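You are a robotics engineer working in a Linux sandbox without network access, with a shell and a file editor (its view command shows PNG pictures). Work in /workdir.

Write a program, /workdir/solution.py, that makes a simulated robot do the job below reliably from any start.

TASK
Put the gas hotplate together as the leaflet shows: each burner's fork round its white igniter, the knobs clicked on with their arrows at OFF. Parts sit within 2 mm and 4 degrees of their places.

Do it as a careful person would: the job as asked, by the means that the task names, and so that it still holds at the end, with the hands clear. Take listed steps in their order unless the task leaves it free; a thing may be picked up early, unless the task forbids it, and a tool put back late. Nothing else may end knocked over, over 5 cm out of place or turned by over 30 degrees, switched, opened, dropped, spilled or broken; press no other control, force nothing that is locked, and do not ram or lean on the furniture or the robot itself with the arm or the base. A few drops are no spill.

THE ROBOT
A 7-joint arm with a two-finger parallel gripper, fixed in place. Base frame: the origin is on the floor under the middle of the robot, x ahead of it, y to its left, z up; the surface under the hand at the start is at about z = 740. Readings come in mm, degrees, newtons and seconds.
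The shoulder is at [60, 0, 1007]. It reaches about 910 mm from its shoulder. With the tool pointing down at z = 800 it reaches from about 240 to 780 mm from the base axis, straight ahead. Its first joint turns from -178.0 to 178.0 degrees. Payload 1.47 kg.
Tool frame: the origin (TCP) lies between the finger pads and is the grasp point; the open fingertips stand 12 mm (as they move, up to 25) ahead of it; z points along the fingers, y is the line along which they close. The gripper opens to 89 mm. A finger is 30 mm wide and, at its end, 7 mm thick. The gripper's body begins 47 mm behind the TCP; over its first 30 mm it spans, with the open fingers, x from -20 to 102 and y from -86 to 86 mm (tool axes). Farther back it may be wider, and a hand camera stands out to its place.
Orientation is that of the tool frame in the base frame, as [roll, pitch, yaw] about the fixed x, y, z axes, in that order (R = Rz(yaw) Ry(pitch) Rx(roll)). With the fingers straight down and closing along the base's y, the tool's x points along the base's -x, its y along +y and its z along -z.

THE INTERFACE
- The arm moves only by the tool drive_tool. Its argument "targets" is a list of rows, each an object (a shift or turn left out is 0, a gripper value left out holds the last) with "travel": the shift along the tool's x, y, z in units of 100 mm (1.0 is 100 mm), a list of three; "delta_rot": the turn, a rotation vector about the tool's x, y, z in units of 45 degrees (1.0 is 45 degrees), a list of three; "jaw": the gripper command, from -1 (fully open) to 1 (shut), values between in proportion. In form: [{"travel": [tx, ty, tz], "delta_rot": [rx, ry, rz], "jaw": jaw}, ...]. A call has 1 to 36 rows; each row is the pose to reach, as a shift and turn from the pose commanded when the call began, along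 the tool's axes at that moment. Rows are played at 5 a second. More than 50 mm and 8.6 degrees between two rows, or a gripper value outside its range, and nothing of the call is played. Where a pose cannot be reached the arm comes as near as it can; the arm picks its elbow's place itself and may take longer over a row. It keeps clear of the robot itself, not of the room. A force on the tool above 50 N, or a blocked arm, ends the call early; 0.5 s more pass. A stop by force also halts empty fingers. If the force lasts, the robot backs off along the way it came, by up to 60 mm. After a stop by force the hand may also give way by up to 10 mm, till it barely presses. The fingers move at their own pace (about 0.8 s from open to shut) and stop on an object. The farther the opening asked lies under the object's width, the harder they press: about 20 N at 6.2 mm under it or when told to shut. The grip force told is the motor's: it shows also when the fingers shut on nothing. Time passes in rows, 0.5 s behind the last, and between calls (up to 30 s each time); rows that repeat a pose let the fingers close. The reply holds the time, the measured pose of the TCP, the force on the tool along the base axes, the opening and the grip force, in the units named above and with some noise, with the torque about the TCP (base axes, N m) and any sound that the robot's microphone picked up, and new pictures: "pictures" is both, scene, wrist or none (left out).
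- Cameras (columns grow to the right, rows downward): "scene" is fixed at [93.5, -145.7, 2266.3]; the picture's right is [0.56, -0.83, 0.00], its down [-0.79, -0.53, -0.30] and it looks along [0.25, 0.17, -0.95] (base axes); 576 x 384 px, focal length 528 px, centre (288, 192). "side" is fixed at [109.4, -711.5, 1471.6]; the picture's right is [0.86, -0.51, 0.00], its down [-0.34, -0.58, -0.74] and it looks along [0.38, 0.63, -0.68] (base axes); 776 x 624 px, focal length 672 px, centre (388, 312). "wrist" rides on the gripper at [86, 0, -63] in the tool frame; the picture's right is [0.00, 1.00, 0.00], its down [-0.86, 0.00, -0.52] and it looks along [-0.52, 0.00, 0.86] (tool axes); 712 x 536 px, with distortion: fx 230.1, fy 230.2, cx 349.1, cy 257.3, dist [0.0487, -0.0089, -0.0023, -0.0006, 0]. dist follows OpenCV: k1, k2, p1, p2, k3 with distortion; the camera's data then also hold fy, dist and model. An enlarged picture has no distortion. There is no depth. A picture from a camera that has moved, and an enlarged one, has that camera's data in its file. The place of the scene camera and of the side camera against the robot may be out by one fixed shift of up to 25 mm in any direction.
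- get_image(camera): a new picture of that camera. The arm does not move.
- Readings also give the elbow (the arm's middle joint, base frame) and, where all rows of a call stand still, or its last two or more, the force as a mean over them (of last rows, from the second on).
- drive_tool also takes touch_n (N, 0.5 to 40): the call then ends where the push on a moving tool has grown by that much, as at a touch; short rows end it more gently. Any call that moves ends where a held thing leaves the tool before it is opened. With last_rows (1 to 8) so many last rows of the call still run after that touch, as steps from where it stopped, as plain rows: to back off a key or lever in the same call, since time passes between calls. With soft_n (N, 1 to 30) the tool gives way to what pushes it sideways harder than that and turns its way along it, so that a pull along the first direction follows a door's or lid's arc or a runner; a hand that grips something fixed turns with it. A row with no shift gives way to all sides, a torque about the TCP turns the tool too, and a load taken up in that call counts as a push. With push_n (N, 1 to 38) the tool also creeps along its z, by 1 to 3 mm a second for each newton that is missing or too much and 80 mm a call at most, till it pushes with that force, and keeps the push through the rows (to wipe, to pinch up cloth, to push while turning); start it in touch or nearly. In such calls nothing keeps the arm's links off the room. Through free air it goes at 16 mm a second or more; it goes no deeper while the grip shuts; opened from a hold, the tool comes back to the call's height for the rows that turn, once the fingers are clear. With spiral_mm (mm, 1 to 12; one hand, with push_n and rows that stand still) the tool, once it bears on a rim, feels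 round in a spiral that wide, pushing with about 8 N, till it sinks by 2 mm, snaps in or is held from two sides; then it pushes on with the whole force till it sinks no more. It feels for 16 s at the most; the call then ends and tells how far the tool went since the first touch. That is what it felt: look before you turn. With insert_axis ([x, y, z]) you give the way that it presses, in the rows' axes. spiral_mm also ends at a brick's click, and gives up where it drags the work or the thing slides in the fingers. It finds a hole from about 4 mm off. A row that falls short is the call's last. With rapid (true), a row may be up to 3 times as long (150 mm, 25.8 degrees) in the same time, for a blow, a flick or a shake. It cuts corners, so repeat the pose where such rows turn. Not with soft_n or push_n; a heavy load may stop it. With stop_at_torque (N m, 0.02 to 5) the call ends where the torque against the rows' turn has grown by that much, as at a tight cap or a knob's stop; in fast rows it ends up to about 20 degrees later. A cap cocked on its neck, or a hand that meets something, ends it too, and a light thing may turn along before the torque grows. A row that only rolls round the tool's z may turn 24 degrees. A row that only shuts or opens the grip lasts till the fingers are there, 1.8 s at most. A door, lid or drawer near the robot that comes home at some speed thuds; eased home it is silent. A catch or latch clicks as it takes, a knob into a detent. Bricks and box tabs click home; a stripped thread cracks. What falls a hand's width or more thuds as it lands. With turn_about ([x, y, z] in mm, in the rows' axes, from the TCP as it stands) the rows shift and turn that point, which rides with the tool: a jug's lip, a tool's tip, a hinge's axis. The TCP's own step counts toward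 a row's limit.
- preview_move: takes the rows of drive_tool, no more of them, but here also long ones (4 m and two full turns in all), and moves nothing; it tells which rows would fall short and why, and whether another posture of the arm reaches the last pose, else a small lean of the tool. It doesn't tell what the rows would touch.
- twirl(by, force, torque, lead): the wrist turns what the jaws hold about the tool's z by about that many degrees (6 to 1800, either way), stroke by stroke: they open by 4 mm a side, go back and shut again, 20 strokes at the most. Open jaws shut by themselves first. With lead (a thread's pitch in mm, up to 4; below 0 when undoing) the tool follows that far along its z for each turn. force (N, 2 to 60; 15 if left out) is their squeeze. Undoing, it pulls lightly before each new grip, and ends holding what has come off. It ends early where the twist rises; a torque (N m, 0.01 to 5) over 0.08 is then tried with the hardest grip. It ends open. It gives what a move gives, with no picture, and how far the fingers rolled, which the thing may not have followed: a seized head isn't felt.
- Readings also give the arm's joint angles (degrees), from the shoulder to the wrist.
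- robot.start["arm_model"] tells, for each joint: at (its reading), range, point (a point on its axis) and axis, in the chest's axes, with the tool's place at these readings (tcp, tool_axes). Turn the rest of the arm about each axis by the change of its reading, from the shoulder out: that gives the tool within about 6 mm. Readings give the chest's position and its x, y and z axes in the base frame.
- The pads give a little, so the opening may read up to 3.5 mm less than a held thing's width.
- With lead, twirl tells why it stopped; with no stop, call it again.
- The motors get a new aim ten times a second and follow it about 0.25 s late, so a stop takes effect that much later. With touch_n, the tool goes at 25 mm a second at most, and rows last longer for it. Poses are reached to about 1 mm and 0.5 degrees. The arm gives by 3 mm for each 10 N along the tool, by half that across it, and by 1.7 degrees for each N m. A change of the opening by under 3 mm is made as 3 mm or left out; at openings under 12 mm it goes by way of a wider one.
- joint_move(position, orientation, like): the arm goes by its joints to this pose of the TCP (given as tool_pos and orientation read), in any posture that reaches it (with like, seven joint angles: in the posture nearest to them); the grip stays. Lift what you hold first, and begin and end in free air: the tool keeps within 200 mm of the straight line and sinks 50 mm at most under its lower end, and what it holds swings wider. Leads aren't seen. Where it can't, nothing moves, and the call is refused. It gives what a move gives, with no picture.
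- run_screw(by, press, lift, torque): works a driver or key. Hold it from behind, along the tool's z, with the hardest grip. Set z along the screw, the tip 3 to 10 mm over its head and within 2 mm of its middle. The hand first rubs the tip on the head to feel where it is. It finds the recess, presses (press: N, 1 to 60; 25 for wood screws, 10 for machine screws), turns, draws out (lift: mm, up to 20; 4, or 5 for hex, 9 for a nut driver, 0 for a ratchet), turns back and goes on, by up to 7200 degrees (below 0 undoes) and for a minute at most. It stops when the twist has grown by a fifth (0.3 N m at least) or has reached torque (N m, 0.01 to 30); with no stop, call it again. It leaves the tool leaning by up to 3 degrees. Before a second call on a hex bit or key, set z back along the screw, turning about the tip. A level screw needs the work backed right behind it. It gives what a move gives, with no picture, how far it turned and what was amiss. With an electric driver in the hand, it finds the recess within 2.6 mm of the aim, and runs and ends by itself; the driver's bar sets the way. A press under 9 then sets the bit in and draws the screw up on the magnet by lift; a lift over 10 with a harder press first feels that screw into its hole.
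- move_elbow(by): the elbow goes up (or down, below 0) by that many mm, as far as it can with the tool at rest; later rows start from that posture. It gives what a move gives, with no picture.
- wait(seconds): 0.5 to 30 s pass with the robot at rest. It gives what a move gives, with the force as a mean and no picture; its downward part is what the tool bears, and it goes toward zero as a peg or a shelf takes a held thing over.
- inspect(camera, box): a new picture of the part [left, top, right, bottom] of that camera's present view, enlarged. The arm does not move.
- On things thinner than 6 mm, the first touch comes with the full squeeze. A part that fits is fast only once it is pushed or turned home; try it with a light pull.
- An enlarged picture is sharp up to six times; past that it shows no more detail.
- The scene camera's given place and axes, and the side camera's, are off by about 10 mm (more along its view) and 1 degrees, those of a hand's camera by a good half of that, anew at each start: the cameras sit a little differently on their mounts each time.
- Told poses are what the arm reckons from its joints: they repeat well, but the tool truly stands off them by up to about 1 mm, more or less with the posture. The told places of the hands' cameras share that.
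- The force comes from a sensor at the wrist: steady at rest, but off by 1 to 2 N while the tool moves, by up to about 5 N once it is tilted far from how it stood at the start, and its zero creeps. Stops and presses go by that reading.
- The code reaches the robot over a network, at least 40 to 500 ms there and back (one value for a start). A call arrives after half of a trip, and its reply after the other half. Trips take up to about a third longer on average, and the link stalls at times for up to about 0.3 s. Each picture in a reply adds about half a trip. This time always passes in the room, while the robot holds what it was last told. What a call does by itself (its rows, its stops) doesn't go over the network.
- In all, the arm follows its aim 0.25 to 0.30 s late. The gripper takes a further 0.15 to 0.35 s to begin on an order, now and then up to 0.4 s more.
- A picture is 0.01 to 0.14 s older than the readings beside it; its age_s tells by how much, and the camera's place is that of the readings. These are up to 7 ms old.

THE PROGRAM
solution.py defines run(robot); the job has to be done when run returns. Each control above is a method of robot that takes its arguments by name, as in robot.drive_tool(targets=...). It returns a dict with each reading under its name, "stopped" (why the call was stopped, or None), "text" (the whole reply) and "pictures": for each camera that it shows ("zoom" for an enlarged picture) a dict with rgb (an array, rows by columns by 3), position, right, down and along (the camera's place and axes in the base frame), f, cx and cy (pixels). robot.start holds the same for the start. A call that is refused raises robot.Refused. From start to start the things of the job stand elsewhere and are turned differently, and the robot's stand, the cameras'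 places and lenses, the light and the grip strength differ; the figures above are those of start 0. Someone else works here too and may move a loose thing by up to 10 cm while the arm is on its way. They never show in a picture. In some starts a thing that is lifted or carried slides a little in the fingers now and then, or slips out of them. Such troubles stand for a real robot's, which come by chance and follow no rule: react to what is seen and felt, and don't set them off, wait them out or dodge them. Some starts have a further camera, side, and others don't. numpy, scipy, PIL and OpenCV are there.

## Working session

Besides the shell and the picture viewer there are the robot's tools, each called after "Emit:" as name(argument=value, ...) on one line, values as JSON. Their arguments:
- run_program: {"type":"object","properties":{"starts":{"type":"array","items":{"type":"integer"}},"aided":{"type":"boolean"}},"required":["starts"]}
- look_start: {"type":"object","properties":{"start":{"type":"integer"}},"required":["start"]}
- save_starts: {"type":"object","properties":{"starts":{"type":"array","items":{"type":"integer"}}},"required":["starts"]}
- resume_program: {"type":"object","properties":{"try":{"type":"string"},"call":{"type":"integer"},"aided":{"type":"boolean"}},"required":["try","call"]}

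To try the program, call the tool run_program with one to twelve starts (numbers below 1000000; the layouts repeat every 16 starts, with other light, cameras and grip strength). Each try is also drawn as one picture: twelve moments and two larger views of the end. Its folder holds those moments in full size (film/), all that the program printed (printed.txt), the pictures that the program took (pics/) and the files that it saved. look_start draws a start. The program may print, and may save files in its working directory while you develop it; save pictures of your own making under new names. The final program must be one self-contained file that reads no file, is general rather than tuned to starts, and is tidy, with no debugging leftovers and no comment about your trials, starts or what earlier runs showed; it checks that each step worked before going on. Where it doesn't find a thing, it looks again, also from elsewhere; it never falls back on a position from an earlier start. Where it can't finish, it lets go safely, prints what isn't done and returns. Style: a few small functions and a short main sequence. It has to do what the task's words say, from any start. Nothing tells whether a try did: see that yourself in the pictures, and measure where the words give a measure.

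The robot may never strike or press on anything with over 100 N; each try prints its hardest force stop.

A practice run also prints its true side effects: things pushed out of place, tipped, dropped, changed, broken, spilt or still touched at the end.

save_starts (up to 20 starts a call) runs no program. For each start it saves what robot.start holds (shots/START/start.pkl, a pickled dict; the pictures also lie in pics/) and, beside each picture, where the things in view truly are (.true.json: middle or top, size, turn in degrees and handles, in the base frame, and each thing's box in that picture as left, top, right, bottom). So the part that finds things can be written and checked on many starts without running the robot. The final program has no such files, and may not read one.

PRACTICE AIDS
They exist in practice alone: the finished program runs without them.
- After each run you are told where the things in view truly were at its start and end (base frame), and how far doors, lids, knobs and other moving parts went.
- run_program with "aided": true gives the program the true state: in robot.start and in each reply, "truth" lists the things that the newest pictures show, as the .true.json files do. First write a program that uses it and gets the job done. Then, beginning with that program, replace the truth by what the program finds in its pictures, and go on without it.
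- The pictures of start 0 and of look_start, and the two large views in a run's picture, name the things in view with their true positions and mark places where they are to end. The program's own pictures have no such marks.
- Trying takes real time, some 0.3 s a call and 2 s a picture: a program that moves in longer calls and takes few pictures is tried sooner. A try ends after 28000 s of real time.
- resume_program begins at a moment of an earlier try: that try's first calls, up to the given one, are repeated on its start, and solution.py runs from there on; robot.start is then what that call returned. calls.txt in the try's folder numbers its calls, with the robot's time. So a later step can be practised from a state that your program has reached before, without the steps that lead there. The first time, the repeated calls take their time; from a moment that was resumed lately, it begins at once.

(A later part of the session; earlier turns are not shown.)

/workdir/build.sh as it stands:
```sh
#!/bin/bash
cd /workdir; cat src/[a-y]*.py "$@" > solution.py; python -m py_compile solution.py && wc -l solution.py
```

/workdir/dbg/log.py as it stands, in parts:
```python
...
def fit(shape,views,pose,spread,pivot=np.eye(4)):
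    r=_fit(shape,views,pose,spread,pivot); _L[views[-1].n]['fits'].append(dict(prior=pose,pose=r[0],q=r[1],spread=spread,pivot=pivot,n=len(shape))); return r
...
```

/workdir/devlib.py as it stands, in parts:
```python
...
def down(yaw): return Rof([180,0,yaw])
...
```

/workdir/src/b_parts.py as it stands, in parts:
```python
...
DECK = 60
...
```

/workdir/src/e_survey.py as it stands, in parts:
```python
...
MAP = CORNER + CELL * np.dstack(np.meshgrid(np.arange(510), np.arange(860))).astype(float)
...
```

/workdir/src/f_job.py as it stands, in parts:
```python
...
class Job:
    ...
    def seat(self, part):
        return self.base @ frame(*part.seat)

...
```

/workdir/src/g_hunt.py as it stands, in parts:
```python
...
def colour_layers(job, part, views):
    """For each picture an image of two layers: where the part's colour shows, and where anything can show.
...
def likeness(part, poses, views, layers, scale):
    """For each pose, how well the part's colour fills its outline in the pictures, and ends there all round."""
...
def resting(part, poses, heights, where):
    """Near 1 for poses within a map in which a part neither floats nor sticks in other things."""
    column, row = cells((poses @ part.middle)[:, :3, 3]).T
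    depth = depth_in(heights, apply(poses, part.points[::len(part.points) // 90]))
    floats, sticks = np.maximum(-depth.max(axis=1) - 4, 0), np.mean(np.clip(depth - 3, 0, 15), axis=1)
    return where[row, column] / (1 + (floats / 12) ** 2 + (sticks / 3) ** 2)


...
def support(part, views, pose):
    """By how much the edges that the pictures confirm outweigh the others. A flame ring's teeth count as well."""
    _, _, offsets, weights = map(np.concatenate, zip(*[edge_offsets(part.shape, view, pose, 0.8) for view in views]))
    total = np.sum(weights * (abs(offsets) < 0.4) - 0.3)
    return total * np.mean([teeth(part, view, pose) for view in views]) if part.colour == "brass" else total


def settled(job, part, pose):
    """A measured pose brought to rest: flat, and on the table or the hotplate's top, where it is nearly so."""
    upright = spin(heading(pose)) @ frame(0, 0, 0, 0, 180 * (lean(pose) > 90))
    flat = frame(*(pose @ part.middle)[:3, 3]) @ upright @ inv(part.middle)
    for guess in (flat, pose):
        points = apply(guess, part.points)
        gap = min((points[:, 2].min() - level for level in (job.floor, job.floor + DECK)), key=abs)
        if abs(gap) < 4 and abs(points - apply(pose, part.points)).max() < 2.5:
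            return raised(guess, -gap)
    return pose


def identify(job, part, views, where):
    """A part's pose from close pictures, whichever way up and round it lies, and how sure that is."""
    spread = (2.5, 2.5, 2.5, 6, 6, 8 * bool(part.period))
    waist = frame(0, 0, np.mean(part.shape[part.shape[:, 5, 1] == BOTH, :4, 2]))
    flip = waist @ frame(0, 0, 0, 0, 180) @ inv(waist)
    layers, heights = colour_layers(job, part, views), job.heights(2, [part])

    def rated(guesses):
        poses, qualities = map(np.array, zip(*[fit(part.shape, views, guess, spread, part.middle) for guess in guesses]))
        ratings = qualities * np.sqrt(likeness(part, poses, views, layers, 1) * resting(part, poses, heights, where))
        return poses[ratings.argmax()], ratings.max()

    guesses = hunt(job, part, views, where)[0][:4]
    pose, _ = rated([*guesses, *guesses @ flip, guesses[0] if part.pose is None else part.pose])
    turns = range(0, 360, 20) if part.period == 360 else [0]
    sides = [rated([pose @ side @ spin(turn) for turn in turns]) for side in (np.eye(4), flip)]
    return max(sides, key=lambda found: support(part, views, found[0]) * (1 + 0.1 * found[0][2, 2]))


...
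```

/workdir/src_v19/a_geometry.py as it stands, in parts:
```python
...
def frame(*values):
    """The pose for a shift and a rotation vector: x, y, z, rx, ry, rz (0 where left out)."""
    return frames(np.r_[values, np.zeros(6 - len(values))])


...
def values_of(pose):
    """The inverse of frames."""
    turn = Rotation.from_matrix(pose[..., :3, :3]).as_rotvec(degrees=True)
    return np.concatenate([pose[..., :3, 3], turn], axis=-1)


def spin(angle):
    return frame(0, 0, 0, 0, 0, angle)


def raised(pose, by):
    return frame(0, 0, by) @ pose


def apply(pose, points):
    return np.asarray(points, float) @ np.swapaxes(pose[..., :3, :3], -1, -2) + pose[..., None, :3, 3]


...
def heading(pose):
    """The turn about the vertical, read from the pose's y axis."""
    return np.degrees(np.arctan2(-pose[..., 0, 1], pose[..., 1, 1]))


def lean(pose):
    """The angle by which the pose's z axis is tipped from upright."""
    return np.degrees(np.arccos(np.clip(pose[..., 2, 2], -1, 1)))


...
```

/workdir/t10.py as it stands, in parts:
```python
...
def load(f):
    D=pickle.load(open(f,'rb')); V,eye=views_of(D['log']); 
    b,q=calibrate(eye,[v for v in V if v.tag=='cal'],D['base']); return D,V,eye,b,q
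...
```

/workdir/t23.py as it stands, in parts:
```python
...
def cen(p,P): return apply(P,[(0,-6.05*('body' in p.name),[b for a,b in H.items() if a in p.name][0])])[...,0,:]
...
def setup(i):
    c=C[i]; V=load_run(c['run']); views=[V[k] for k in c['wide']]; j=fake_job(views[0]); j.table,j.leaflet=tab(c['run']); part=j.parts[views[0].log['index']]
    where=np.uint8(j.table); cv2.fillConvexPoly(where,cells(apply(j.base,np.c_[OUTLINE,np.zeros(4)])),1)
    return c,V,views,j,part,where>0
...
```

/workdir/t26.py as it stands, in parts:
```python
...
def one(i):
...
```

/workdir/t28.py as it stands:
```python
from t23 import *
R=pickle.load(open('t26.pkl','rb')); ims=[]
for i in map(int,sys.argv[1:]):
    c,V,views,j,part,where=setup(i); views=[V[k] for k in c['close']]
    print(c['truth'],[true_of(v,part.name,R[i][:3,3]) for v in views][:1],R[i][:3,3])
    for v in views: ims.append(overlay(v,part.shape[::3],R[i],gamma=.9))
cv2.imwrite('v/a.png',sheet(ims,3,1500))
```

```bash
cd /workdir; cat src/d_vision.py src/e_survey.py; cat t26.py; cat dbg/log.py; cat rec.sh
```

```text
# ---------------------------------------------------------------- measuring with the hand camera

class View:
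    """An enlarged (and so undistorted) picture, with the pose of the hand that took it."""

    def __init__(self, picture, eye):
        self.rgb = picture["rgb"].astype(np.float32)
        self.focal, self.centre = picture["f"], np.array([picture["cx"], picture["cy"]])
        self.eye, self.width = eye, eye.arm.width
        self.tool = told_pose(picture) @ inv(eye.told_mount)
        self.tool[:3, 3] = eye.arm.pose[:3, 3]
        bluish = self.rgb[(self.rgb[..., 2] > 1.2 * self.rgb[..., 0]) & (self.rgb[..., 2] > 60)]
        if len(bluish) > self.rgb[..., 0].size / 10:
            eye.table_colour = np.median(bluish, axis=0)
        self.table_colour = eye.table_colour

    @property
    def camera(self):
        return self.tool @ self.eye.mount

    def pixels(self, points):
        local = (points - self.camera[:3, 3]) @ self.camera[:3, :3]
        return self.centre + self.focal * local[..., :2] / np.maximum(local[..., 2:], 1)

    def sample(self, image, points, border=cv2.BORDER_CONSTANT):
        """What an image that is laid over the picture holds at a table of points."""
        return cv2.remap(image, self.pixels(points).astype(np.float32), None, cv2.INTER_LINEAR, borderMode=border)

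    def colours(self, points, blur=0.8):
        """The colours at a table of points; blur is in pixels."""
        return self.sample(cv2.GaussianBlur(self.rgb, (0, 0), blur), points, cv2.BORDER_REPLICATE)

    def unhidden(self):
        """An image that is 1 where the picture is not covered by the hand."""
        size = np.array(self.rgb.shape[1::-1])
        pixels = np.dstack(np.meshgrid(*[(np.arange(80) + 0.5) * length / 80 for length in size]))
        rays = np.insert((pixels - self.centre) / self.focal, 2, 1, axis=-1)
        return cv2.resize(np.float32(self.shows(apply(self.camera, 300 * rays))), size)

    def covered(self, points):
        """An image that is 1 where a cloud of points, some 3 mm apart, covers the picture."""
        image = np.zeros(self.rgb.shape[:2], np.float32)
        radii = 2.5 * self.focal / norm(points - self.camera[:3, 3], axis=1)
        for column, row, radius in np.c_[np.clip(self.pixels(points), -999, 9999), radii].round().astype(int).tolist():
            cv2.circle(image, (column, row), radius, 1, -1)
        return image

    def shows(self, points):
        """Which points lie in the picture and not behind the hand."""
        pixels = self.pixels(points)
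        free = np.all((pixels > 4) & (pixels < np.array(self.rgb.shape[1::-1]) - 5), axis=-1)
        lens = self.eye.mount[:3, 3]
        rays = (points - self.tool[:3, 3]) @ self.tool[:3, :3] - lens + 1e-9
        for low, high in hand_boxes(self.width):
            near, far = (low - 1.5 - lens) / rays, (high + 1.5 - lens) / rays
            enter, leave = np.minimum(near, far).max(axis=-1), np.maximum(near, far).min(axis=-1)
            free &= (enter > leave) | (enter > 1)
        return free

    def edges(self, shape, poses):
        """Where a shape's edges lie as seen from here, the directions across them, and which face the camera."""
        lens = apply(inv(poses), [self.camera[:3, 3]])
        above = np.where(lens[..., 2] > shape[:, 0, 2], 1, -1)
        across = unit(np.cross(shape[:, 0] - lens, shape[:, 4])) * above[..., None]
        outermost = np.einsum("nkd,...nd->...nk", shape[:, :4], across).argmax(axis=-1)
        return (apply(poses, shape[np.arange(len(shape)), outermost]), across @ np.swapaxes(poses[..., :3, :3], -1, -2),
                above * shape[:, 5, 1] >= 0)

    def contrast(self, points, across, shade, scale):
        """How strong an edge is at each of a table of points, between samples about scale mm to its sides."""
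        pixel = norm(points.mean(axis=(0, 1)) - self.camera[:3, 3]) / self.focal
        half = max(scale, 1.3 * pixel)
        beside = np.hstack([points - half * across, points + half * across])
        inner, outer = np.split(self.colours(beside, 0.6 * half / pixel), 2, axis=1)
        step = (inner - outer) * (0.8 + 80 / (15 + np.maximum(inner, outer).max(axis=-1, keepdims=True)))
        return norm(step, axis=-1) * (shade * step.sum(axis=-1) >= 0)


def told_pose(picture):
    pose = frame(*picture["position"])
    pose[:3, :3] = Rotation.from_matrix(np.c_[picture["right"], picture["down"], picture["along"]]).as_matrix()
    return pose


class Eye:
    """The hand camera. Its mount is its pose in the tool frame."""

    def __init__(self, robot, arm):
        self.robot, self.arm = robot, arm
        picture = robot.start["pictures"]["wrist"]
        self.lens = np.array([[picture["f"], 0, picture["cx"]], [0, picture.get("fy", picture["f"]), picture["cy"]], [0, 0, 1]])
        self.distortion = np.array(picture.get("dist", np.zeros(5)), float)
        self.size = np.array(picture["rgb"].shape[1::-1])
        self.mount = self.told_mount = inv(arm.pose) @ told_pose(picture)
        self.table_colour = np.array([90.0, 115.0, 150.0])

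    def look(self, points=None):
        """A picture that takes in these points, or the whole view."""
        middle = half = self.size / 2
        if points is not None:
            local = apply(inv(self.arm.pose @ self.mount), points)
            rays = np.clip(local / np.maximum(local[:, 2:], 1), -1.7, 1.7)
            pixels = cv2.projectPoints(rays, np.zeros(3), np.zeros(3), self.lens, self.distortion)[0][:, 0]
            low, high = np.clip(pixels.min(axis=0), 0, self.size), np.clip(pixels.max(axis=0), 0, self.size)
            half = half * np.clip(np.max((high - low) / self.size) * 1.1, 1 / 7, 1)
            middle = np.clip((low + high) / 2, half, self.size - half)
        box = np.r_[middle - half, middle + half].round().astype(int).tolist()
        return View(self.robot.inspect(camera="wrist", box=box)["pictures"]["zoom"], self)


def extent(shape, pose, margin):
    """Points round a shape, to frame a picture of it."""
    points = shape[:, :4].reshape(-1, 3)[::3]
    return apply(pose, np.vstack([points + margin * np.array(way) for way in ((1, 0, 0), (-1, 0, 0), (0, 1, 0), (0, -1, 0))]))


def edge_score(shape, views, poses, scale):
    """For each pose, how well the shape's edges fall on edges of the pictures."""
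    total = 0
    for view in views:
        points, _, facing = view.edges(shape, poses[0])
        seen = facing & view.shows(points)
        if seen.any():
            strength = view.contrast(*view.edges(shape[seen], poses)[:2], shape[seen, 5, 0], scale)
            total = total + np.sum(strength / (strength + 40), axis=1)
    return total + np.zeros(len(poses))


def search(shape, views, pose, spread, pivot):
    """The best pose within about a spread of this one, by random trials that close in."""
    random = np.random.default_rng(0)
    shape = shape[random.permutation(len(shape))[:220]]
    levers = norm(shape[:, 0] - pivot[:3, 3], axis=1).mean() * np.pi / 180
    reach = np.max(spread * [1, 1, 1, levers, levers, levers])
    trials, size = np.zeros((1, 6)), reach
    while True:
        trials = trials[np.arange(500) % len(trials)]
        trials[20:] += random.normal(size=(480, 6)) * np.minimum(spread, size / np.r_[1, 1, 1, levers, levers, levers])
        poses = pose @ pivot @ frames(trials) @ inv(pivot)
        score = edge_score(shape, views, poses, max(size / 3, 0.3)) - 0.5 * np.sum((trials / spread) ** 2, axis=1)
        trials = trials[np.argsort(-score)[:20]]
        if size < 0.5:
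            return pose @ pivot @ frames(trials[0]) @ inv(pivot)
        size *= 0.55


def edge_offsets(shape, view, pose, reach):
    """For each edge sample in view: its place, the direction across it, the way to the picture's edge, a weight."""
    points, across, facing = view.edges(shape, pose)
    seen = facing & view.shows(points)
    points, across, ways = points[seen], across[seen], np.linspace(-reach, reach, 31)
    if not seen.any():
        return points, across, np.zeros(0), np.zeros(0)
    strength = view.contrast(points[:, None] + ways[:, None] * across[:, None], across[:, None], shape[seen, 5, :1], reach / 8)
    left, mid, right = strength[:, :-2], strength[:, 1:-1], strength[:, 2:]
    peaks = mid * (mid >= left) * (mid > right)
    rows, best = np.arange(len(points)), np.argmax(peaks * np.exp(-(ways[1:-1] / reach) ** 2), axis=1)
    left, mid, right, peak = (a[rows, best] for a in (left, mid, right, peaks))
    fraction = np.clip(0.5 * (right - left) / np.maximum(2 * mid - left - right, 1e-6), -1, 1)
    return points, across, ways[best + 1] + fraction * (ways[1] - ways[0]), peak ** 2 / (peak ** 2 + 15 ** 2)


def motion_rows(points, across, pose):
    """How far edges move across themselves for small shifts and turns about a pose."""
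    across = across @ pose[:3, :3]
    return np.hstack([across, np.radians(np.cross(apply(inv(pose), points), across))])


def robust_step(rows, offsets, weights, scale, spread, so_far):
    """The change that best closes the offsets, ignoring stray ones; the total change is expected within spread."""
    step = np.zeros(len(spread))
    for _ in range(6):
        weight = weights / (1 + ((offsets - rows @ step) / scale) ** 2) / 0.6 ** 2
        step = np.linalg.solve((rows.T * weight) @ rows + np.diag(spread ** -2.0),
                               (rows.T * weight) @ offsets - so_far / spread ** 2)
    return step


def fit(shape, views, pose, spread, pivot=np.eye(4)):
    """A shape's pose, and the share of its edges that the pictures confirm.

    spread tells how far off the given pose may be: three shifts and three turns, in the pivot's frame."""
    spread = np.maximum(spread, 1e-3)
    found = search(shape, views, pose, spread, pivot)
    for reach in (1.5, 1.0, 0.8, 0.8):
        points, across, offsets, weights = map(np.concatenate, zip(*[edge_offsets(shape, v, found, reach) for v in views]))
        rows = motion_rows(points, across, found @ pivot)
        step = robust_step(rows, offsets, weights, reach / 4, spread, values_of(inv(pose @ pivot) @ found @ pivot))
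        found = found @ pivot @ frames(step) @ inv(pivot)
    confirmed = np.sum(weights * (abs(offsets - rows @ step) < 0.4))
    return found, confirmed / max(len(weights), len(shape) / 4)


def calibrate(eye, views, base):
    """Fits the camera's mount and the hotplate's pose together to views of its two plates."""
    spread, start = np.array([50, 50, 20, 0.05, 0.05, 20, 8, 8, 8, 1.5, 1.5, 1.5]), base
    for reach in (14, 10, 6, 4, 2.5, 1.5, 1.2):
        rows, offsets, weights = [], [], []
        for view in views:
            points, across, offset, weight = edge_offsets(PLATE_EDGES, view, base, reach)
            rows.append(np.hstack([motion_rows(points, across, base), -motion_rows(points, across, view.camera)]))
            offsets.append(offset)
            weights.append(weight)
        rows, offsets, weights = map(np.concatenate, (rows, offsets, weights))
        so_far = np.r_[values_of(inv(start) @ base), values_of(inv(eye.told_mount) @ eye.mount)]
        step = robust_step(rows, offsets, weights, reach / 2.5, spread, so_far)
        base, eye.mount = base @ frames(step[:6]), eye.mount @ frames(step[6:])
    return base, np.mean(weights * (abs(offsets - rows @ step) < 0.8))


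# ---------------------------------------------------------------- finding things on the table
# A map is an array over the table, with a row for each y and a column for each x.

CELL = 2
LEAFLET_SLOPE = 2.5
CORNER = np.array([100, -860])
MAP = CORNER + CELL * np.dstack(np.meshgrid(np.arange(510), np.arange(860))).astype(float)


def cells(points):
    """The maps' column and row under each point."""
    return np.clip(np.rint((points[..., :2] - CORNER) / CELL), 0, np.array(MAP.shape[1::-1]) - 1).astype(np.int32)


def ramp(values, zero, one):
    return np.clip((values - zero) / (one - zero), 0, 1)


def tints(colours):
    """How much colours, given as shares of the table's, look like the table and like each kind of part."""
    red, green, blue = np.moveaxis(colours, -1, 0)
    warmth, yellowness = (red - blue) / (red + blue + 0.1), (green - blue) / (green + blue + 0.1)
    neutral, redness = ramp(warmth, 0.45, 0.33), ramp((red - 2 * green + blue) / (red + green + 0.1), 0.13, 0.25)
    return {"table": ramp(warmth, 0.1, 0.06) * ramp(green, 0.3, 0.5),
            "white": ramp(warmth + 0.15 * (green - 1), 0.05, 0.11) * ramp(green, 0.45, 0.65) * neutral,
            "cream": ramp(warmth, 0.1, 0.16) * ramp(green, 1, 1.25) * neutral,
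            "black": ramp(green + 0.27 * ramp(warmth, 0.12, 0.02), 0.65, 0.4) * neutral,
            "brass": ramp(yellowness, 0.18, 0.27) * (1 - redness) * ramp(green, 0.25, 0.45),
            "red": redness}


def tint_maps(views, height):
    """Maps of the tints at this height, with the uneven light taken out; 0 where no picture reaches."""
    points = np.dstack([MAP, np.full(MAP.shape[:2], height)])
    total, weights, coarse = 1e-6, 1e-6, points[2::5, 2::5]
    for view in views:
        weight = view.shows(coarse) * unit(coarse - view.camera[:3, 3])[..., 2] ** 6
        weight = cv2.resize(cv2.erode(weight, np.ones((3, 3))), MAP.shape[1::-1])[..., None]
        total, weights = total + weight * view.colours(points, 0.5) / view.table_colour, weights + weight
    colours = np.float32(total / weights)
    bare = np.float32((colours[..., :1] < 1.25 * colours[..., 2:]) & (abs(colours[..., 1:2] - 1.05) < 0.35))
    table = (cv2.blur(colours * bare, (70, 70)) + 0.02) / (cv2.blur(bare, (70, 70))[..., None] + 0.02)
    return {name: tint * (weights[..., 0] > 1e-4) for name, tint in tints(colours / table).items()}


def match(inside, outside, depth, size, period):
    """The place and turn at which an outline best has one map inside it and the other round it, and its score.

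    depth tells for points (x, y) how far inside the outline they lie."""
    steps = np.arange(-(size // CELL) - 8, size // CELL + 9) * CELL
    grid = np.dstack([*np.meshgrid(steps, steps), np.zeros((len(steps),) * 2)])
    best = -1, None
    for turn in range(0, period or 1, 4):
        inward = depth((grid @ spin(turn)[:3, :3])[..., :2])
        score = 1
        for layer, zone in ((inside, inward > 0), (outside, (inward < -4) & (inward > -12))):
            score = score * cv2.filter2D(np.float32(layer), -1, np.float32(zone / zone.sum()))
        _, peak, _, (column, row) = cv2.minMaxLoc(score)
        if peak > best[0]:
            best = peak, frame(*MAP[row, column], 0, 0, 0, turn)
    return best


def deck_depth(points):
    """How far points lie inside the hotplate's bare top."""
    low, high = np.array(OUTLINE[0]), np.array(OUTLINE[2])
    rim = np.minimum(points - low, high - points).min(axis=-1)
    return np.min([rim] + [norm(points - at, axis=-1) - radius for at, radius in PLATES], axis=0)


def find_hotplate(views, height):
    cream = tint_maps(views, height)["cream"]
    score, pose = match(cream, 1 - cream, deck_depth, 400, 360)
    if score < 0.5:
        raise Trouble("the hotplate is not to be seen")
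    return raised(pose, height)


def find_part(part, views, floor, free):
    """Where a part lies on a surface, looked for where the map free is set. None if it is not there."""
    looks = tint_maps(views, floor + part.face)
    inside = np.maximum(looks[part.colour], 0.35 * (1 - looks["table"])) * free
    outside = (1 - looks[part.colour] + looks["table"]) / 2
    score, pose = match(inside, outside, part.depth, int(part.radii[1] * 1.5), part.period % 360)
    return raised(pose, floor) if score > 0.4 else None


def table_and_leaflet(views, base):
    """A map of the table's top round the hotplate, and one of how high the leaflet stands over it."""
    blue = tint_maps(views, base[2, 3] - DECK)["table"] > 0.5
    blue = cv2.morphologyEx(np.uint8(blue), cv2.MORPH_OPEN, np.ones((15, 15)))
    top = cv2.fillConvexPoly(np.zeros_like(blue), cv2.convexHull(cv2.findNonZero(blue)), 1)
    cv2.fillConvexPoly(top, cells(apply(base, np.c_[OUTLINE, np.zeros(4)])), 0)
    paper = cv2.morphologyEx(top & ~blue, cv2.MORPH_OPEN, np.ones((110, 15)))
    paper[MAP[..., 0] < base[0, 3] + 200] = 0
    behind = np.maximum.accumulate(cv2.dilate(paper, np.ones((15, 9))), axis=1)
    return top & ~behind, np.minimum(np.cumsum(behind, axis=1) * CELL * LEAFLET_SLOPE, 400)


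from t23 import *
def one(i):
    c,V,views,j,part,where=setup(i); t0=time.time(); t=c['truth']; views=[V[k] for k in c['close']]
    where=where&(norm(MAP-t['centre'][:2],axis=-1)<part.radii[1]+50)
    P,r=identify(j,part,views,where); d=norm(cen(part,P)-t['centre'])
    yaw=wrap(heading(P)-t['yaw'],90) if part.period and t['tilt']<10 else 0
    good=d<3.5 and abs(lean(P)-t['tilt'])<8 and abs(yaw)<5
    m='%s %d %s tilt %d | d %.1f lean %.0f yaw %.0f r %.2f | %s %.0fs'%('ok ' if good else 'BAD',i,part.name,t['tilt'],d,lean(P),yaw,r,"",time.time()-t0)
    s=[0,1]
    return good,m,s[0]/s[1],r,P
if __name__=='__main__':
    ids=[int(a) for a in sys.argv[1:]] or [i for i,c in enumerate(C) if c['close']]
    with Pool(2) as p: R=p.map(one,ids,chunksize=4)
    pickle.dump({i:r[-1] for i,r in zip(ids,R)},open('t26.pkl','wb'))
    for g,m,ratio,r,P in R:
        if not g or ratio>.7 or r<.45 or len(sys.argv)>1: print(m)
    print(sum(r[0] for r in R),len(R))


import pickle, traceback
np.set_printoptions(precision=1,suppress=True,linewidth=200)
_G=globals(); _L=[]; _T=[]; _J=[None]; _ctx=['']
def _say(*a): _T.append(' '.join(str(x) for x in a))
def _wrap(name,after=None,tag=True):
    if name not in _G: return
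    f=_G[name]
    def g(*a,**k):
        old=_ctx[0]
        if tag: _ctx[0]=name
        try: r=f(*a,**k)
        except Trouble as t:
            if not hasattr(t,'said'): t.said=1; _say('!!',name,t)
            raise
        finally: _ctx[0]=old
        if after: after(r,*a,**k)
        return r
    _G[name]=g
_look=Eye.look
class _Spy:
    def __init__(s,r): s.r=r; s.last={}
    def __getattr__(s,k): return getattr(s.r,k)
    def inspect(s,**k):
        s.last=s.r.inspect(**k); return s.last
def _true(pose,name):
    t=[t for t in _L[-1]['truth'] or [] if t['name']==name]
    if not t: return None,None
    h={'drip':7,'large burner body':15.6,'small burner body':14.5,'crown':10.5,'flame ring':8.5,'disc':7,'cap':7,'grate':33.8,'knob':13.6}
    c=apply(pose,[(0,-6.05*('body' in name),[v for k,v in h.items() if k in name][0])])[0]
    return min(t,key=lambda t:norm(c-t['centre'])),c
def _truth(pose,name):
    t,c=_true(pose,name); tilt=np.degrees(np.arccos(np.clip(pose[2,2],-1,1)))
    if not t: return 'tilt %.0f'%tilt
    return 'ERR %s tilt %.0f/%s'%(c-t['centre'],tilt,t.get('tilt'))+(' yaw %.1f'%wrap(heading(pose)-t['yaw'],90) if any(k in name for k in('body','knob','grate')) else '')
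def look(self,points=None):
    v=_look(self,points); v.n=len(_L); j=_J[0]
    _L.append(dict(tag=_ctx[0],jpg=cv2.imencode('.png',v.rgb.astype(np.uint8))[1],focal=v.focal,centre=v.centre,tool=v.tool,width=v.width,told=self.told_mount,mount=self.mount,fits=[],truth=self.robot.last.get('truth'),time=self.robot.last.get('time'),
       base=j.base if j else None,part=_J[1] if len(_J)>1 else None,table_colour=v.table_colour,parts=[(p.pose,p.done,p.lost) for p in j.parts] if j else None,index=_J[2] if j else None,held=j.held if j else None))
    return v
Eye.look=look
_fit=fit
def fit(shape,views,pose,spread,pivot=np.eye(4)):
    r=_fit(shape,views,pose,spread,pivot); _L[views[-1].n]['fits'].append(dict(prior=pose,pose=r[0],q=r[1],spread=spread,pivot=pivot,n=len(shape))); return r
def _best(pose,name):
    f=min(_L[-1]['fits'],key=lambda f:norm(f['pose']-pose)); _L[-1]['chosen']=f
    return '#%d q%.2f s%g d%s'%(len(_L)-1,f['q'],max(f['spread'][:5]),values_of(inv(f['prior']@f['pivot'])@f['pose']@f['pivot']))+' '+_truth(pose,name)
_play=Arm.play
def play(self,poses,opening=None,**o):
    ok=_play(self,poses,opening,**o); r=self.reply
    extra={k:v for k,v in r.items() if k not in('stopped','text','time','tool_pos','orientation','ft_force','torque','width','gripper_force','joint angles','elbow','chest position','chest axes','pictures','truth')}
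    extra={k:v for k,v in extra.items() if not k.startswith(('joints allow','mean','stopped in','stops so'))}
    st=(r['stopped'] or '').replace('stopped in row','@').replace(': the force on the tool changed by as much as was asked',' TOUCH').split('; the commanded')[0]
    _say('   .',_ctx[0],len(poses),{k:v for k,v in o.items() if k!='insert_axis'} or '',opening,'ok' if ok else 'NO',r['tool_pos'],'e',self.pose[:3,3]-poses[-1][:3,3],'F',r['ft_force'],'w',r['width'],'G',r['gripper_force'],'J',np.round(r['joint angles']).astype(int),st,extra or '','t',r['time'])
    return ok
Arm.play=play
_re=Arm.raise_elbow
def _re2(self):
    e=self.reply['elbow']; _re(self); _say('  elbow',e,self.reply['elbow'],np.round(self.reply['joint angles']),self.reply['stopped'],self.pose[:3,3]-self.aim[:3,3])
Arm.raise_elbow=_re2
_wrap('best_fit',lambda r,p,*a,**k:_say('  fit',_ctx[0],p.name if _ctx[0]=='review' else '',_best(r,p.name),r[:3,3]),False)
_wrap('plan',lambda r,j,p,s,*a,**k:_ctx[0]=='put_on' and _say('  plan tilt %.0f roll %.0f -> %.0f cost %.0f'%(180-lean(r[0]),wrist_roll(s@r[0]),wrist_roll(r[1]@r[0]),r[2]),k or ''),False)
_wrap('handy_place',lambda r,j,p:_say('  handy',r[:2,3]-p.pose[:2,3],'%.0f'%wrap(heading(r)-heading(p.pose))))
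_wrap('carry_to',lambda r,j,p,*a:_say('  down',values_of(inv(p)@j.arm.pose@j.held)))
_wrap('put_on',lambda r,j,p:_say('  seated',is_seated(j,p),values_of(inv(nearest_seat(j,p))@p.pose)))
_wrap('untwist',lambda r,j:_say('  untwist',np.round(j.arm.reply['joint angles']),j.arm.reply['stopped']))
_wrap('identify',lambda r,j,p,*a:_say('  cand #%d'%(len(_L)-1),r[0][:3,3],'r %.2f'%r[1],_truth(r[0],p.name)))
_wrap('find_again',lambda r,j,p:_say('  REFOUND #%d'%(len(_L)-1),p.pose[:3,3],_truth(p.pose,p.name)))
_wrap('measure_hotplate',lambda r,j,*a:_say('base',values_of(j.base),values_of(inv(j.eye.told_mount)@j.eye.mount)))
_wrap('check_hotplate',lambda r,j:_say('  hotplate',values_of(j.base),[('%.2f'%f['q'],values_of(inv(f['prior']@f['pivot'])@f['pose']@f['pivot'])[[0,1,5]]) for f in _L[-1]['fits']]))
_wrap('review',lambda r,j:_say('  REVIEW open:',[p.name for p in j.parts[:max([k for k,p in enumerate(j.parts) if p.steps])+1] if not p.done]))
_wrap('turning_grip',lambda r,j,p:_say('  TURN grip tool lean %.0f roll %.0f'%(180-lean(p.pose@r),wrist_roll(p.pose@r))))
_wrap('free_place',lambda r,j:_say('  ASIDE',r[:3,3],'tool %.0f roll %.0f part lean %.0f drop %.0f'%(180-lean(r),wrist_roll(r),lean(r@j.held),apply(r@j.held,j.load.points)[:,2].min()-j.floor)))
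_wrap('find_parts',lambda r,j,*a:_say('found',[None if p.pose is None else p.pose[:2,3].round().astype(int).tolist() for p in j.parts]))
for _n in('travel','pick_up','let_go','press_home','look_over_table','make_handy','measure','measure_turn','measure_load','swing_level','put_down','lift_clear','set_aside'): _wrap(_n)
_advance=advance
def advance(j,p,b):
    if _J[2:]!=[j.parts.index(p)]: _say('==',p.name)
    _J[:]=[j,p.name,j.parts.index(p)]; return _advance(j,p,b)
_run=run
def run(robot):
    try: _run(_Spy(robot))
    except Exception: print(traceback.format_exc()); _say(traceback.format_exc())
    pickle.dump(_L,open('log.pkl','wb')); open('log.txt','w').write('\n'.join(_T)+'\n')
#!/bin/bash
for d in runs/$1*; do echo "--- $d"; grep -E "^==|DROP|REFOUND|!!|SKIP|seated|TURN|ASIDE|REVIEW|Trace|Error" $d/log.txt | grep -v "on purpose" | grep -v 'REVIEW open: \[\]' | sed -E -e 's/ +/ /g' -e 's/REFOUND (#[0-9]+) \[ ?([0-9-]+)[^ ]* ([0-9-]+)[^ ]* ([0-9]+)[^]]*\] ERR/F\1(\2,\3,\4)/' -e 's/DROP at \[[^]]*\]/D/' -e 's/ASIDE \[[^]]*\]/A/' -e 's/TURN grip tool lean/T/' -e 's/ seated True.*/ OK/' -e 's/ seated False/ BAD/' -e 's/the arm did not get to its goal: //' -e 's/; the commanded.*//' -e 's/SKIPPED.*/SKIP/' -e 's/the (large|small|inner|black|red) [a-z]+( (ring|body|crown|disc|cap|knob))? //' -e 's/stopped in row/@/' -e 's/: the held thing left the tool/ slip/' -e 's/ yaw [0-9.-]+//' -e "s/REVIEW open: /R/" -e "s/'//g" | tr -d '\n' | sed 's/==/\n/g' | grep -vE "^ [a-z ]+ OK$" | cut -c1-${2:-600}; done
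```

```bash
cd /workdir; cp -r src src_v20; python - <<'E'
import re
p='src/g_hunt.py'; s=open(p).read()
s=s.replace('''def settled(job, part, pose):
    """A measured pose brought to rest: flat, and on the table or the hotplate's top, where it is nearly so."""
    upright = spin(heading(pose)) @ frame(0, 0, 0, 0, 180 * (lean(pose) > 90))
    flat = frame(*(pose @ part.middle)[:3, 3]) @ upright @ inv(part.middle)
    for guess in (flat, pose):
''','''def levelled(part, pose):
    """A pose turned about the part's middle till it is level, top up or top down."""
    level = spin(heading(pose)) @ frame(0, 0, 0, 0, 180 * (lean(pose) > 90))
    return frame(*(pose @ part.middle)[:3, 3]) @ level @ inv(part.middle)


def settled(job, part, pose):
    """A measured pose brought to rest: flat, and on the table or the hotplate's top, where it is nearly so."""
    for guess in (levelled(part, pose), pose):
''')
s=s.replace('''    sides = [rated([pose @ side @ spin(turn) for turn in turns]) for side in (np.eye(4), flip)]
''','''    sides = [rated([guess @ side @ spin(turn) for guess in (pose, levelled(part, pose)) for turn in turns])
             for side in (np.eye(4), flip)]
''')
open(p,'w').write(s)
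E
./build.sh; export OMP_NUM_THREADS=1 OPENBLAS_NUM_THREADS=1; head -20 t23.py; time python t26.py 15 89
```

```text
1478 solution.py
from dev import *
import sys,time
from multiprocessing import Pool
cv2.setNumThreads(1)
C=pickle.load(open('cases.pkl','rb'))
H={'drip':7,'large burner body':15.6,'small burner body':14.5,'crown':10.5,'flame ring':8.5,'disc':7,'cap':7,'grate':33.8,'knob':13.6}
def cen(p,P): return apply(P,[(0,-6.05*('body' in p.name),[b for a,b in H.items() if a in p.name][0])])[...,0,:]
@functools.lru_cache(2)
def tab(run):
    V=load_run(run); return table_and_leaflet(V[:5],V[-1].base)
def setup(i):
    c=C[i]; V=load_run(c['run']); views=[V[k] for k in c['wide']]; j=fake_job(views[0]); j.table,j.leaflet=tab(c['run']); part=j.parts[views[0].log['index']]
    where=np.uint8(j.table); cv2.fillConvexPoly(where,cells(apply(j.base,np.c_[OUTLINE,np.zeros(4)])),1)
    return c,V,views,j,part,where>0
def one(i):
    c,V,views,j,part,where=setup(i); t0=time.time(); t=c['truth']
    P,s=hunt(j,part,views,where); d=norm(cen(part,P)-t['centre'],axis=1); ok=np.flatnonzero(d<part.radii[1]*.3+8)
    k=ok[0] if len(ok) else -1; wrong=np.flatnonzero(d>part.radii[1]*.3+8)
    return i,k,'%d %s tilt %d rank %d d %.0f lean %.0f s %.2f wrong %.2f  %.0fs'%(i,part.name,t['tilt'],k,d[k],lean(P[k]),s[k],s[wrong[0]] if len(wrong) else 0,time.time()-t0),abs(min(lean(P[k]),180-lean(P[k]))-min(t['tilt'],180-t['tilt'])),d[k]
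if __name__=='__main__':
ok  15 red gas knob tilt 0 | d 1.2 lean 0 yaw -0 r 0.95 |  24s
BAD 89 large flame ring tilt 0 | d 3.6 lean 4 yaw 0 r 0.53 |  8s
1 2
real	0m32.757s
user	0m32.167s
sys	0m0.587s
```

```bash
cd /workdir; export OMP_NUM_THREADS=1 OPENBLAS_NUM_THREADS=1; cat > t39.py <<'E'
from t23 import *
i=89
c,V,views,j,part,where=setup(i); t=c['truth']; views=[V[k] for k in c['close']]
where=where&(norm(MAP-t['centre'][:2],axis=-1)<part.radii[1]+50)
P,r=identify(j,part,views,where); print(t, values_of(P), r, c['run'])
T=frame(*t['centre'])@frame(0,0,-8.5)
layers, heights = colour_layers(j, part, views), j.heights(2, [part])
for g in (T,P,levelled(part,P)):
    Q,q=fit(part.shape,views,g,(2.5,2.5,2.5,6,6,0),part.middle)
    print(values_of(Q).round(1),q,likeness(part,Q[None],views,layers,1),resting(part,Q[None],heights,where),support(part,views,Q))
print([(p.name,p.done,p.lost) for p in j.parts])
E
python t39.py; python t28.py 89; cat t28.py | tail -5
```

```text
{'name': 'large flame ring', 'centre': [738.0, 66.0, 748.0], 'size': [96.0, 96.0, 17.0], 'yaw': -93.0, 'tilt': 0, 'foot_top_z': [740.0, 757.0]} [737.72  65.38 735.91   2.93   4.55 165.12] 0.5289447648251563 017_start109
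[738.2  65.7 740.2   0.2  -0.2  -0. ] 0.5940269 [0.86] [1.] 1068.884
[737.8  65.3 736.    2.4   4.8 165.1] 0.57148635 [0.88] [0.99] 800.60785
[737.7  65.3 735.9   2.7   4.7 165.2] 0.5665298 [0.87] [0.99] 779.56854
[('large drip ring', True, False), ('small drip ring', True, False), ('large burner body', np.True_, False), ('small burner body', np.True_, False), ('inner flame crown', True, False), ('large flame ring', False, True), ('small flame ring', False, False), ('inner burner disc', False, False), ('black ring cap', False, False), ('small burner disc', False, False), ('large grate', False, False), ('small grate', False, False), ('red gas knob', False, False), ('red gas knob', False, False), ('red gas knob', False, False)]
{'name': 'large flame ring', 'centre': [738.0, 66.0, 748.0], 'size': [96.0, 96.0, 17.0], 'yaw': -93.0, 'tilt': 0, 'foot_top_z': [740.0, 757.0]} [{'name': 'large flame ring', 'centre': [738.0, 66.0, 748.0], 'size': [96.0, 96.0, 17.0], 'yaw': -93.0, 'tilt': 0, 'foot_top_z': [740.0, 757.0]}] [737.72  65.38 735.91]
for i in map(int,sys.argv[1:]):
    c,V,views,j,part,where=setup(i); views=[V[k] for k in c['close']]
    print(c['truth'],[true_of(v,part.name,R[i][:3,3]) for v in views][:1],R[i][:3,3])
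    for v in views: ims.append(overlay(v,part.shape[::3],R[i],gamma=.9))
cv2.imwrite('v/a.png',sheet(ims,3,1500))
```

```bash
cd /workdir; python - <<'E'
p='src/g_hunt.py'; s=open(p).read()
a=s.index('def settled('); b=s.index('def identify(')
s=s[:a]+'''def grounded(job, part, pose, reach):
    """A pose brought on to the table or the hotplate's top, if it is within reach of one."""
    height = apply(pose, part.points)[:, 2].min() - job.floor
    gap = min(height, height - DECK, key=abs)
    return raised(pose, -gap) if abs(gap) < reach else pose


def settled(job, part, pose):
    """A measured pose brought to rest: level and on the ground, where it is nearly so. A seated knob stays as it is."""
    level = levelled(part, pose)
    nearly = abs(apply(level, part.points) - apply(pose, part.points)).max() < 2.5
    return grounded(job, part, level if nearly else pose, 4 if pose[2, 3] < job.floor + DECK / 2 else 2)


'''+s[b:]
s=s.replace('''    sides = [rated([guess @ side @ spin(turn) for guess in (pose, levelled(part, pose)) for turn in turns])
             for side in (np.eye(4), flip)]
''','''    sides = [rated([guess @ spin(turn) for guess in (side, grounded(job, part, levelled(part, side), 7)) for turn in turns])
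             for side in (pose, pose @ flip)]
''')
open(p,'w').write(s)
E
./build.sh; export OMP_NUM_THREADS=1 OPENBLAS_NUM_THREADS=1; time python t26.py
```

```text
1482 solution.py
Still running in the background as job /tmp/bash_jobs.1000/9e3867c76dbd (pid 7454).
```

```bash
cat /tmp/bash_jobs.1000/9e3867c76dbd/stdout /tmp/bash_jobs.1000/9e3867c76dbd/stderr; cat /tmp/bash_jobs.1000/9e3867c76dbd/rc; ps aux | grep t26 | head
```

```text
1482 solution.py
ok  18 large drip ring tilt 4 | d 1.0 lean 3 yaw 0 r 0.44 |  11s
ok  27 small burner disc tilt 74 | d 0.9 lean 75 yaw 0 r 0.42 |  7s
ok  35 small drip ring tilt 0 | d 1.9 lean 0 yaw 0 r 0.43 |  10s
ok  42 small flame ring tilt 0 | d 2.3 lean 0 yaw 0 r 0.45 |  8s
BAD 76 large grate tilt 0 | d 61.1 lean 0 yaw 1 r 0.86 |  11s
BAD 89 large flame ring tilt 0 | d 3.6 lean 4 yaw 0 r 0.53 |  9s
71 73

real	9m49.914s
user	19m10.265s
sys	0m9.592s
0
agent     7592  0.0  0.0   4320  2648 ?        S    20:34   0:00 grep t26
```

```bash
cd /workdir; python - <<'E'
p='src/g_hunt.py'; s=open(p).read()
a=s.index('def grounded('); b=s.index('def identify(')
s=s[:a]+'''def grounded(job, part, pose, reach):
    """A pose brought on to the table or the hotplate's top, if it is within reach of one."""
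    height = apply(pose, part.points)[:, 2].min() - job.floor
    gap = min(height, height - DECK, key=abs)
    return raised(pose, -gap) if abs(gap) < reach or height < 0 else pose


def settled(job, part, pose):
    """A measured pose brought to rest: level and on the ground, where it is nearly so. A seated knob stays as it is."""
    level = levelled(part, pose)
    points = apply(level, part.points)
    is_level = abs(points - apply(pose, part.points)).max() < 2.5 or points[:, 2].min() < job.floor
    return grounded(job, part, level if is_level else pose, 4 if pose[2, 3] < job.floor + DECK / 2 else 2)


'''+s[b:]
open(p,'w').write(s)
E
cat > t40.py <<'E'
from t23 import *
R=pickle.load(open('t26.pkl','rb'))
for i,P in R.items():
    c,V,views,j,part,where=setup(i); t=c['truth']; Q=settled(j,part,P)
    a,b=norm(cen(part,P)-t['centre']),norm(cen(part,Q)-t['centre'])
    if b>a+.3 or b>2 or abs(lean(Q)-t['tilt'])>3: print(i,part.name,t['tilt'],t['centre'],'%.1f %.0f -> %.1f %.0f'%(a,lean(P),b,lean(Q)))
E
./build.sh; export OMP_NUM_THREADS=1 OPENBLAS_NUM_THREADS=1; time python t40.py
```

```text
1483 solution.py
16 red gas knob 5 [333.0, -95.0, 815.0] 0.8 5 -> 0.9 0
18 large drip ring 4 [458.0, 279.0, 811.0] 1.0 3 -> 1.3 3
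21 small burner body 0 [557.0, -93.0, 815.0] 0.3 0 -> 0.6 0
23 large flame ring 31 [511.0, 172.0, 834.0] 0.6 31 -> 1.5 31
32 red gas knob 6 [321.0, 104.0, 815.0] 0.4 6 -> 1.5 0
34 large drip ring 0 [429.0, 367.0, 747.0] 1.2 0 -> 1.6 0
35 small drip ring 0 [445.0, -104.0, 807.0] 1.9 0 -> 2.0 0
36 large burner body 0 [493.0, 137.0, 822.0] 2.1 0 -> 2.1 0
41 large flame ring 6 [555.0, 112.0, 810.0] 2.0 8 -> 2.0 8
42 small flame ring 0 [484.0, -112.0, 816.0] 2.3 0 -> 2.3 0
47 small burner disc 180 [627.0, -211.0, 747.0] 2.4 180 -> 2.3 180
62 black ring cap 9 [643.0, 19.0, 752.0] 0.7 9 -> 1.4 9
69 red gas knob 6 [323.0, -78.0, 815.0] 1.5 7 -> 1.5 0
76 large grate 0 [639.0, 463.0, 774.0] 61.1 0 -> 61.1 0
real	0m5.211s
user	0m4.227s
sys	0m0.826s
```

```bash
cd /workdir; python - <<'E'
p='src/g_hunt.py'; s=open(p).read()
a=s.index('def settled('); b=s.index('def identify(')
s=s[:a]+'''def settled(job, part, pose):
    """A measured pose brought to rest: level and on the ground, where it is nearly so and not at its seat."""
    if norm((pose - job.seat(part))[:3, 3]) < 10:
        return pose
    level = levelled(part, pose)
    points = apply(level, part.points)
    is_level = abs(points - apply(pose, part.points)).max() < 2.5 or points[:, 2].min() < job.floor
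    return grounded(job, part, level if is_level else pose, 4)


'''+s[b:]
open(p,'w').write(s)
E
./build.sh; export OMP_NUM_THREADS=1 OPENBLAS_NUM_THREADS=1; python t40.py; ./build.sh dbg/log.py
```

```text
1485 solution.py
16 red gas knob 5 [333.0, -95.0, 815.0] 0.8 5 -> 0.9 0
18 large drip ring 4 [458.0, 279.0, 811.0] 1.0 3 -> 1.3 3
21 small burner body 0 [557.0, -93.0, 815.0] 0.3 0 -> 0.6 0
23 large flame ring 31 [511.0, 172.0, 834.0] 0.6 31 -> 1.5 31
32 red gas knob 6 [321.0, 104.0, 815.0] 0.4 6 -> 1.5 0
34 large drip ring 0 [429.0, 367.0, 747.0] 1.2 0 -> 1.6 0
36 large burner body 0 [493.0, 137.0, 822.0] 2.1 0 -> 2.1 0
40 large flame ring 6 [558.0, 115.0, 810.0] 1.9 5 -> 4.5 5
41 large flame ring 6 [555.0, 112.0, 810.0] 2.0 8 -> 2.0 8
42 small flame ring 0 [484.0, -112.0, 816.0] 2.3 0 -> 2.3 0
47 small burner disc 180 [627.0, -211.0, 747.0] 2.4 180 -> 2.3 180
62 black ring cap 9 [643.0, 19.0, 752.0] 0.7 9 -> 1.4 9
69 red gas knob 6 [323.0, -78.0, 815.0] 1.5 7 -> 1.1 0
76 large grate 0 [639.0, 463.0, 774.0] 61.1 0 -> 61.1 0
1570 solution.py
```

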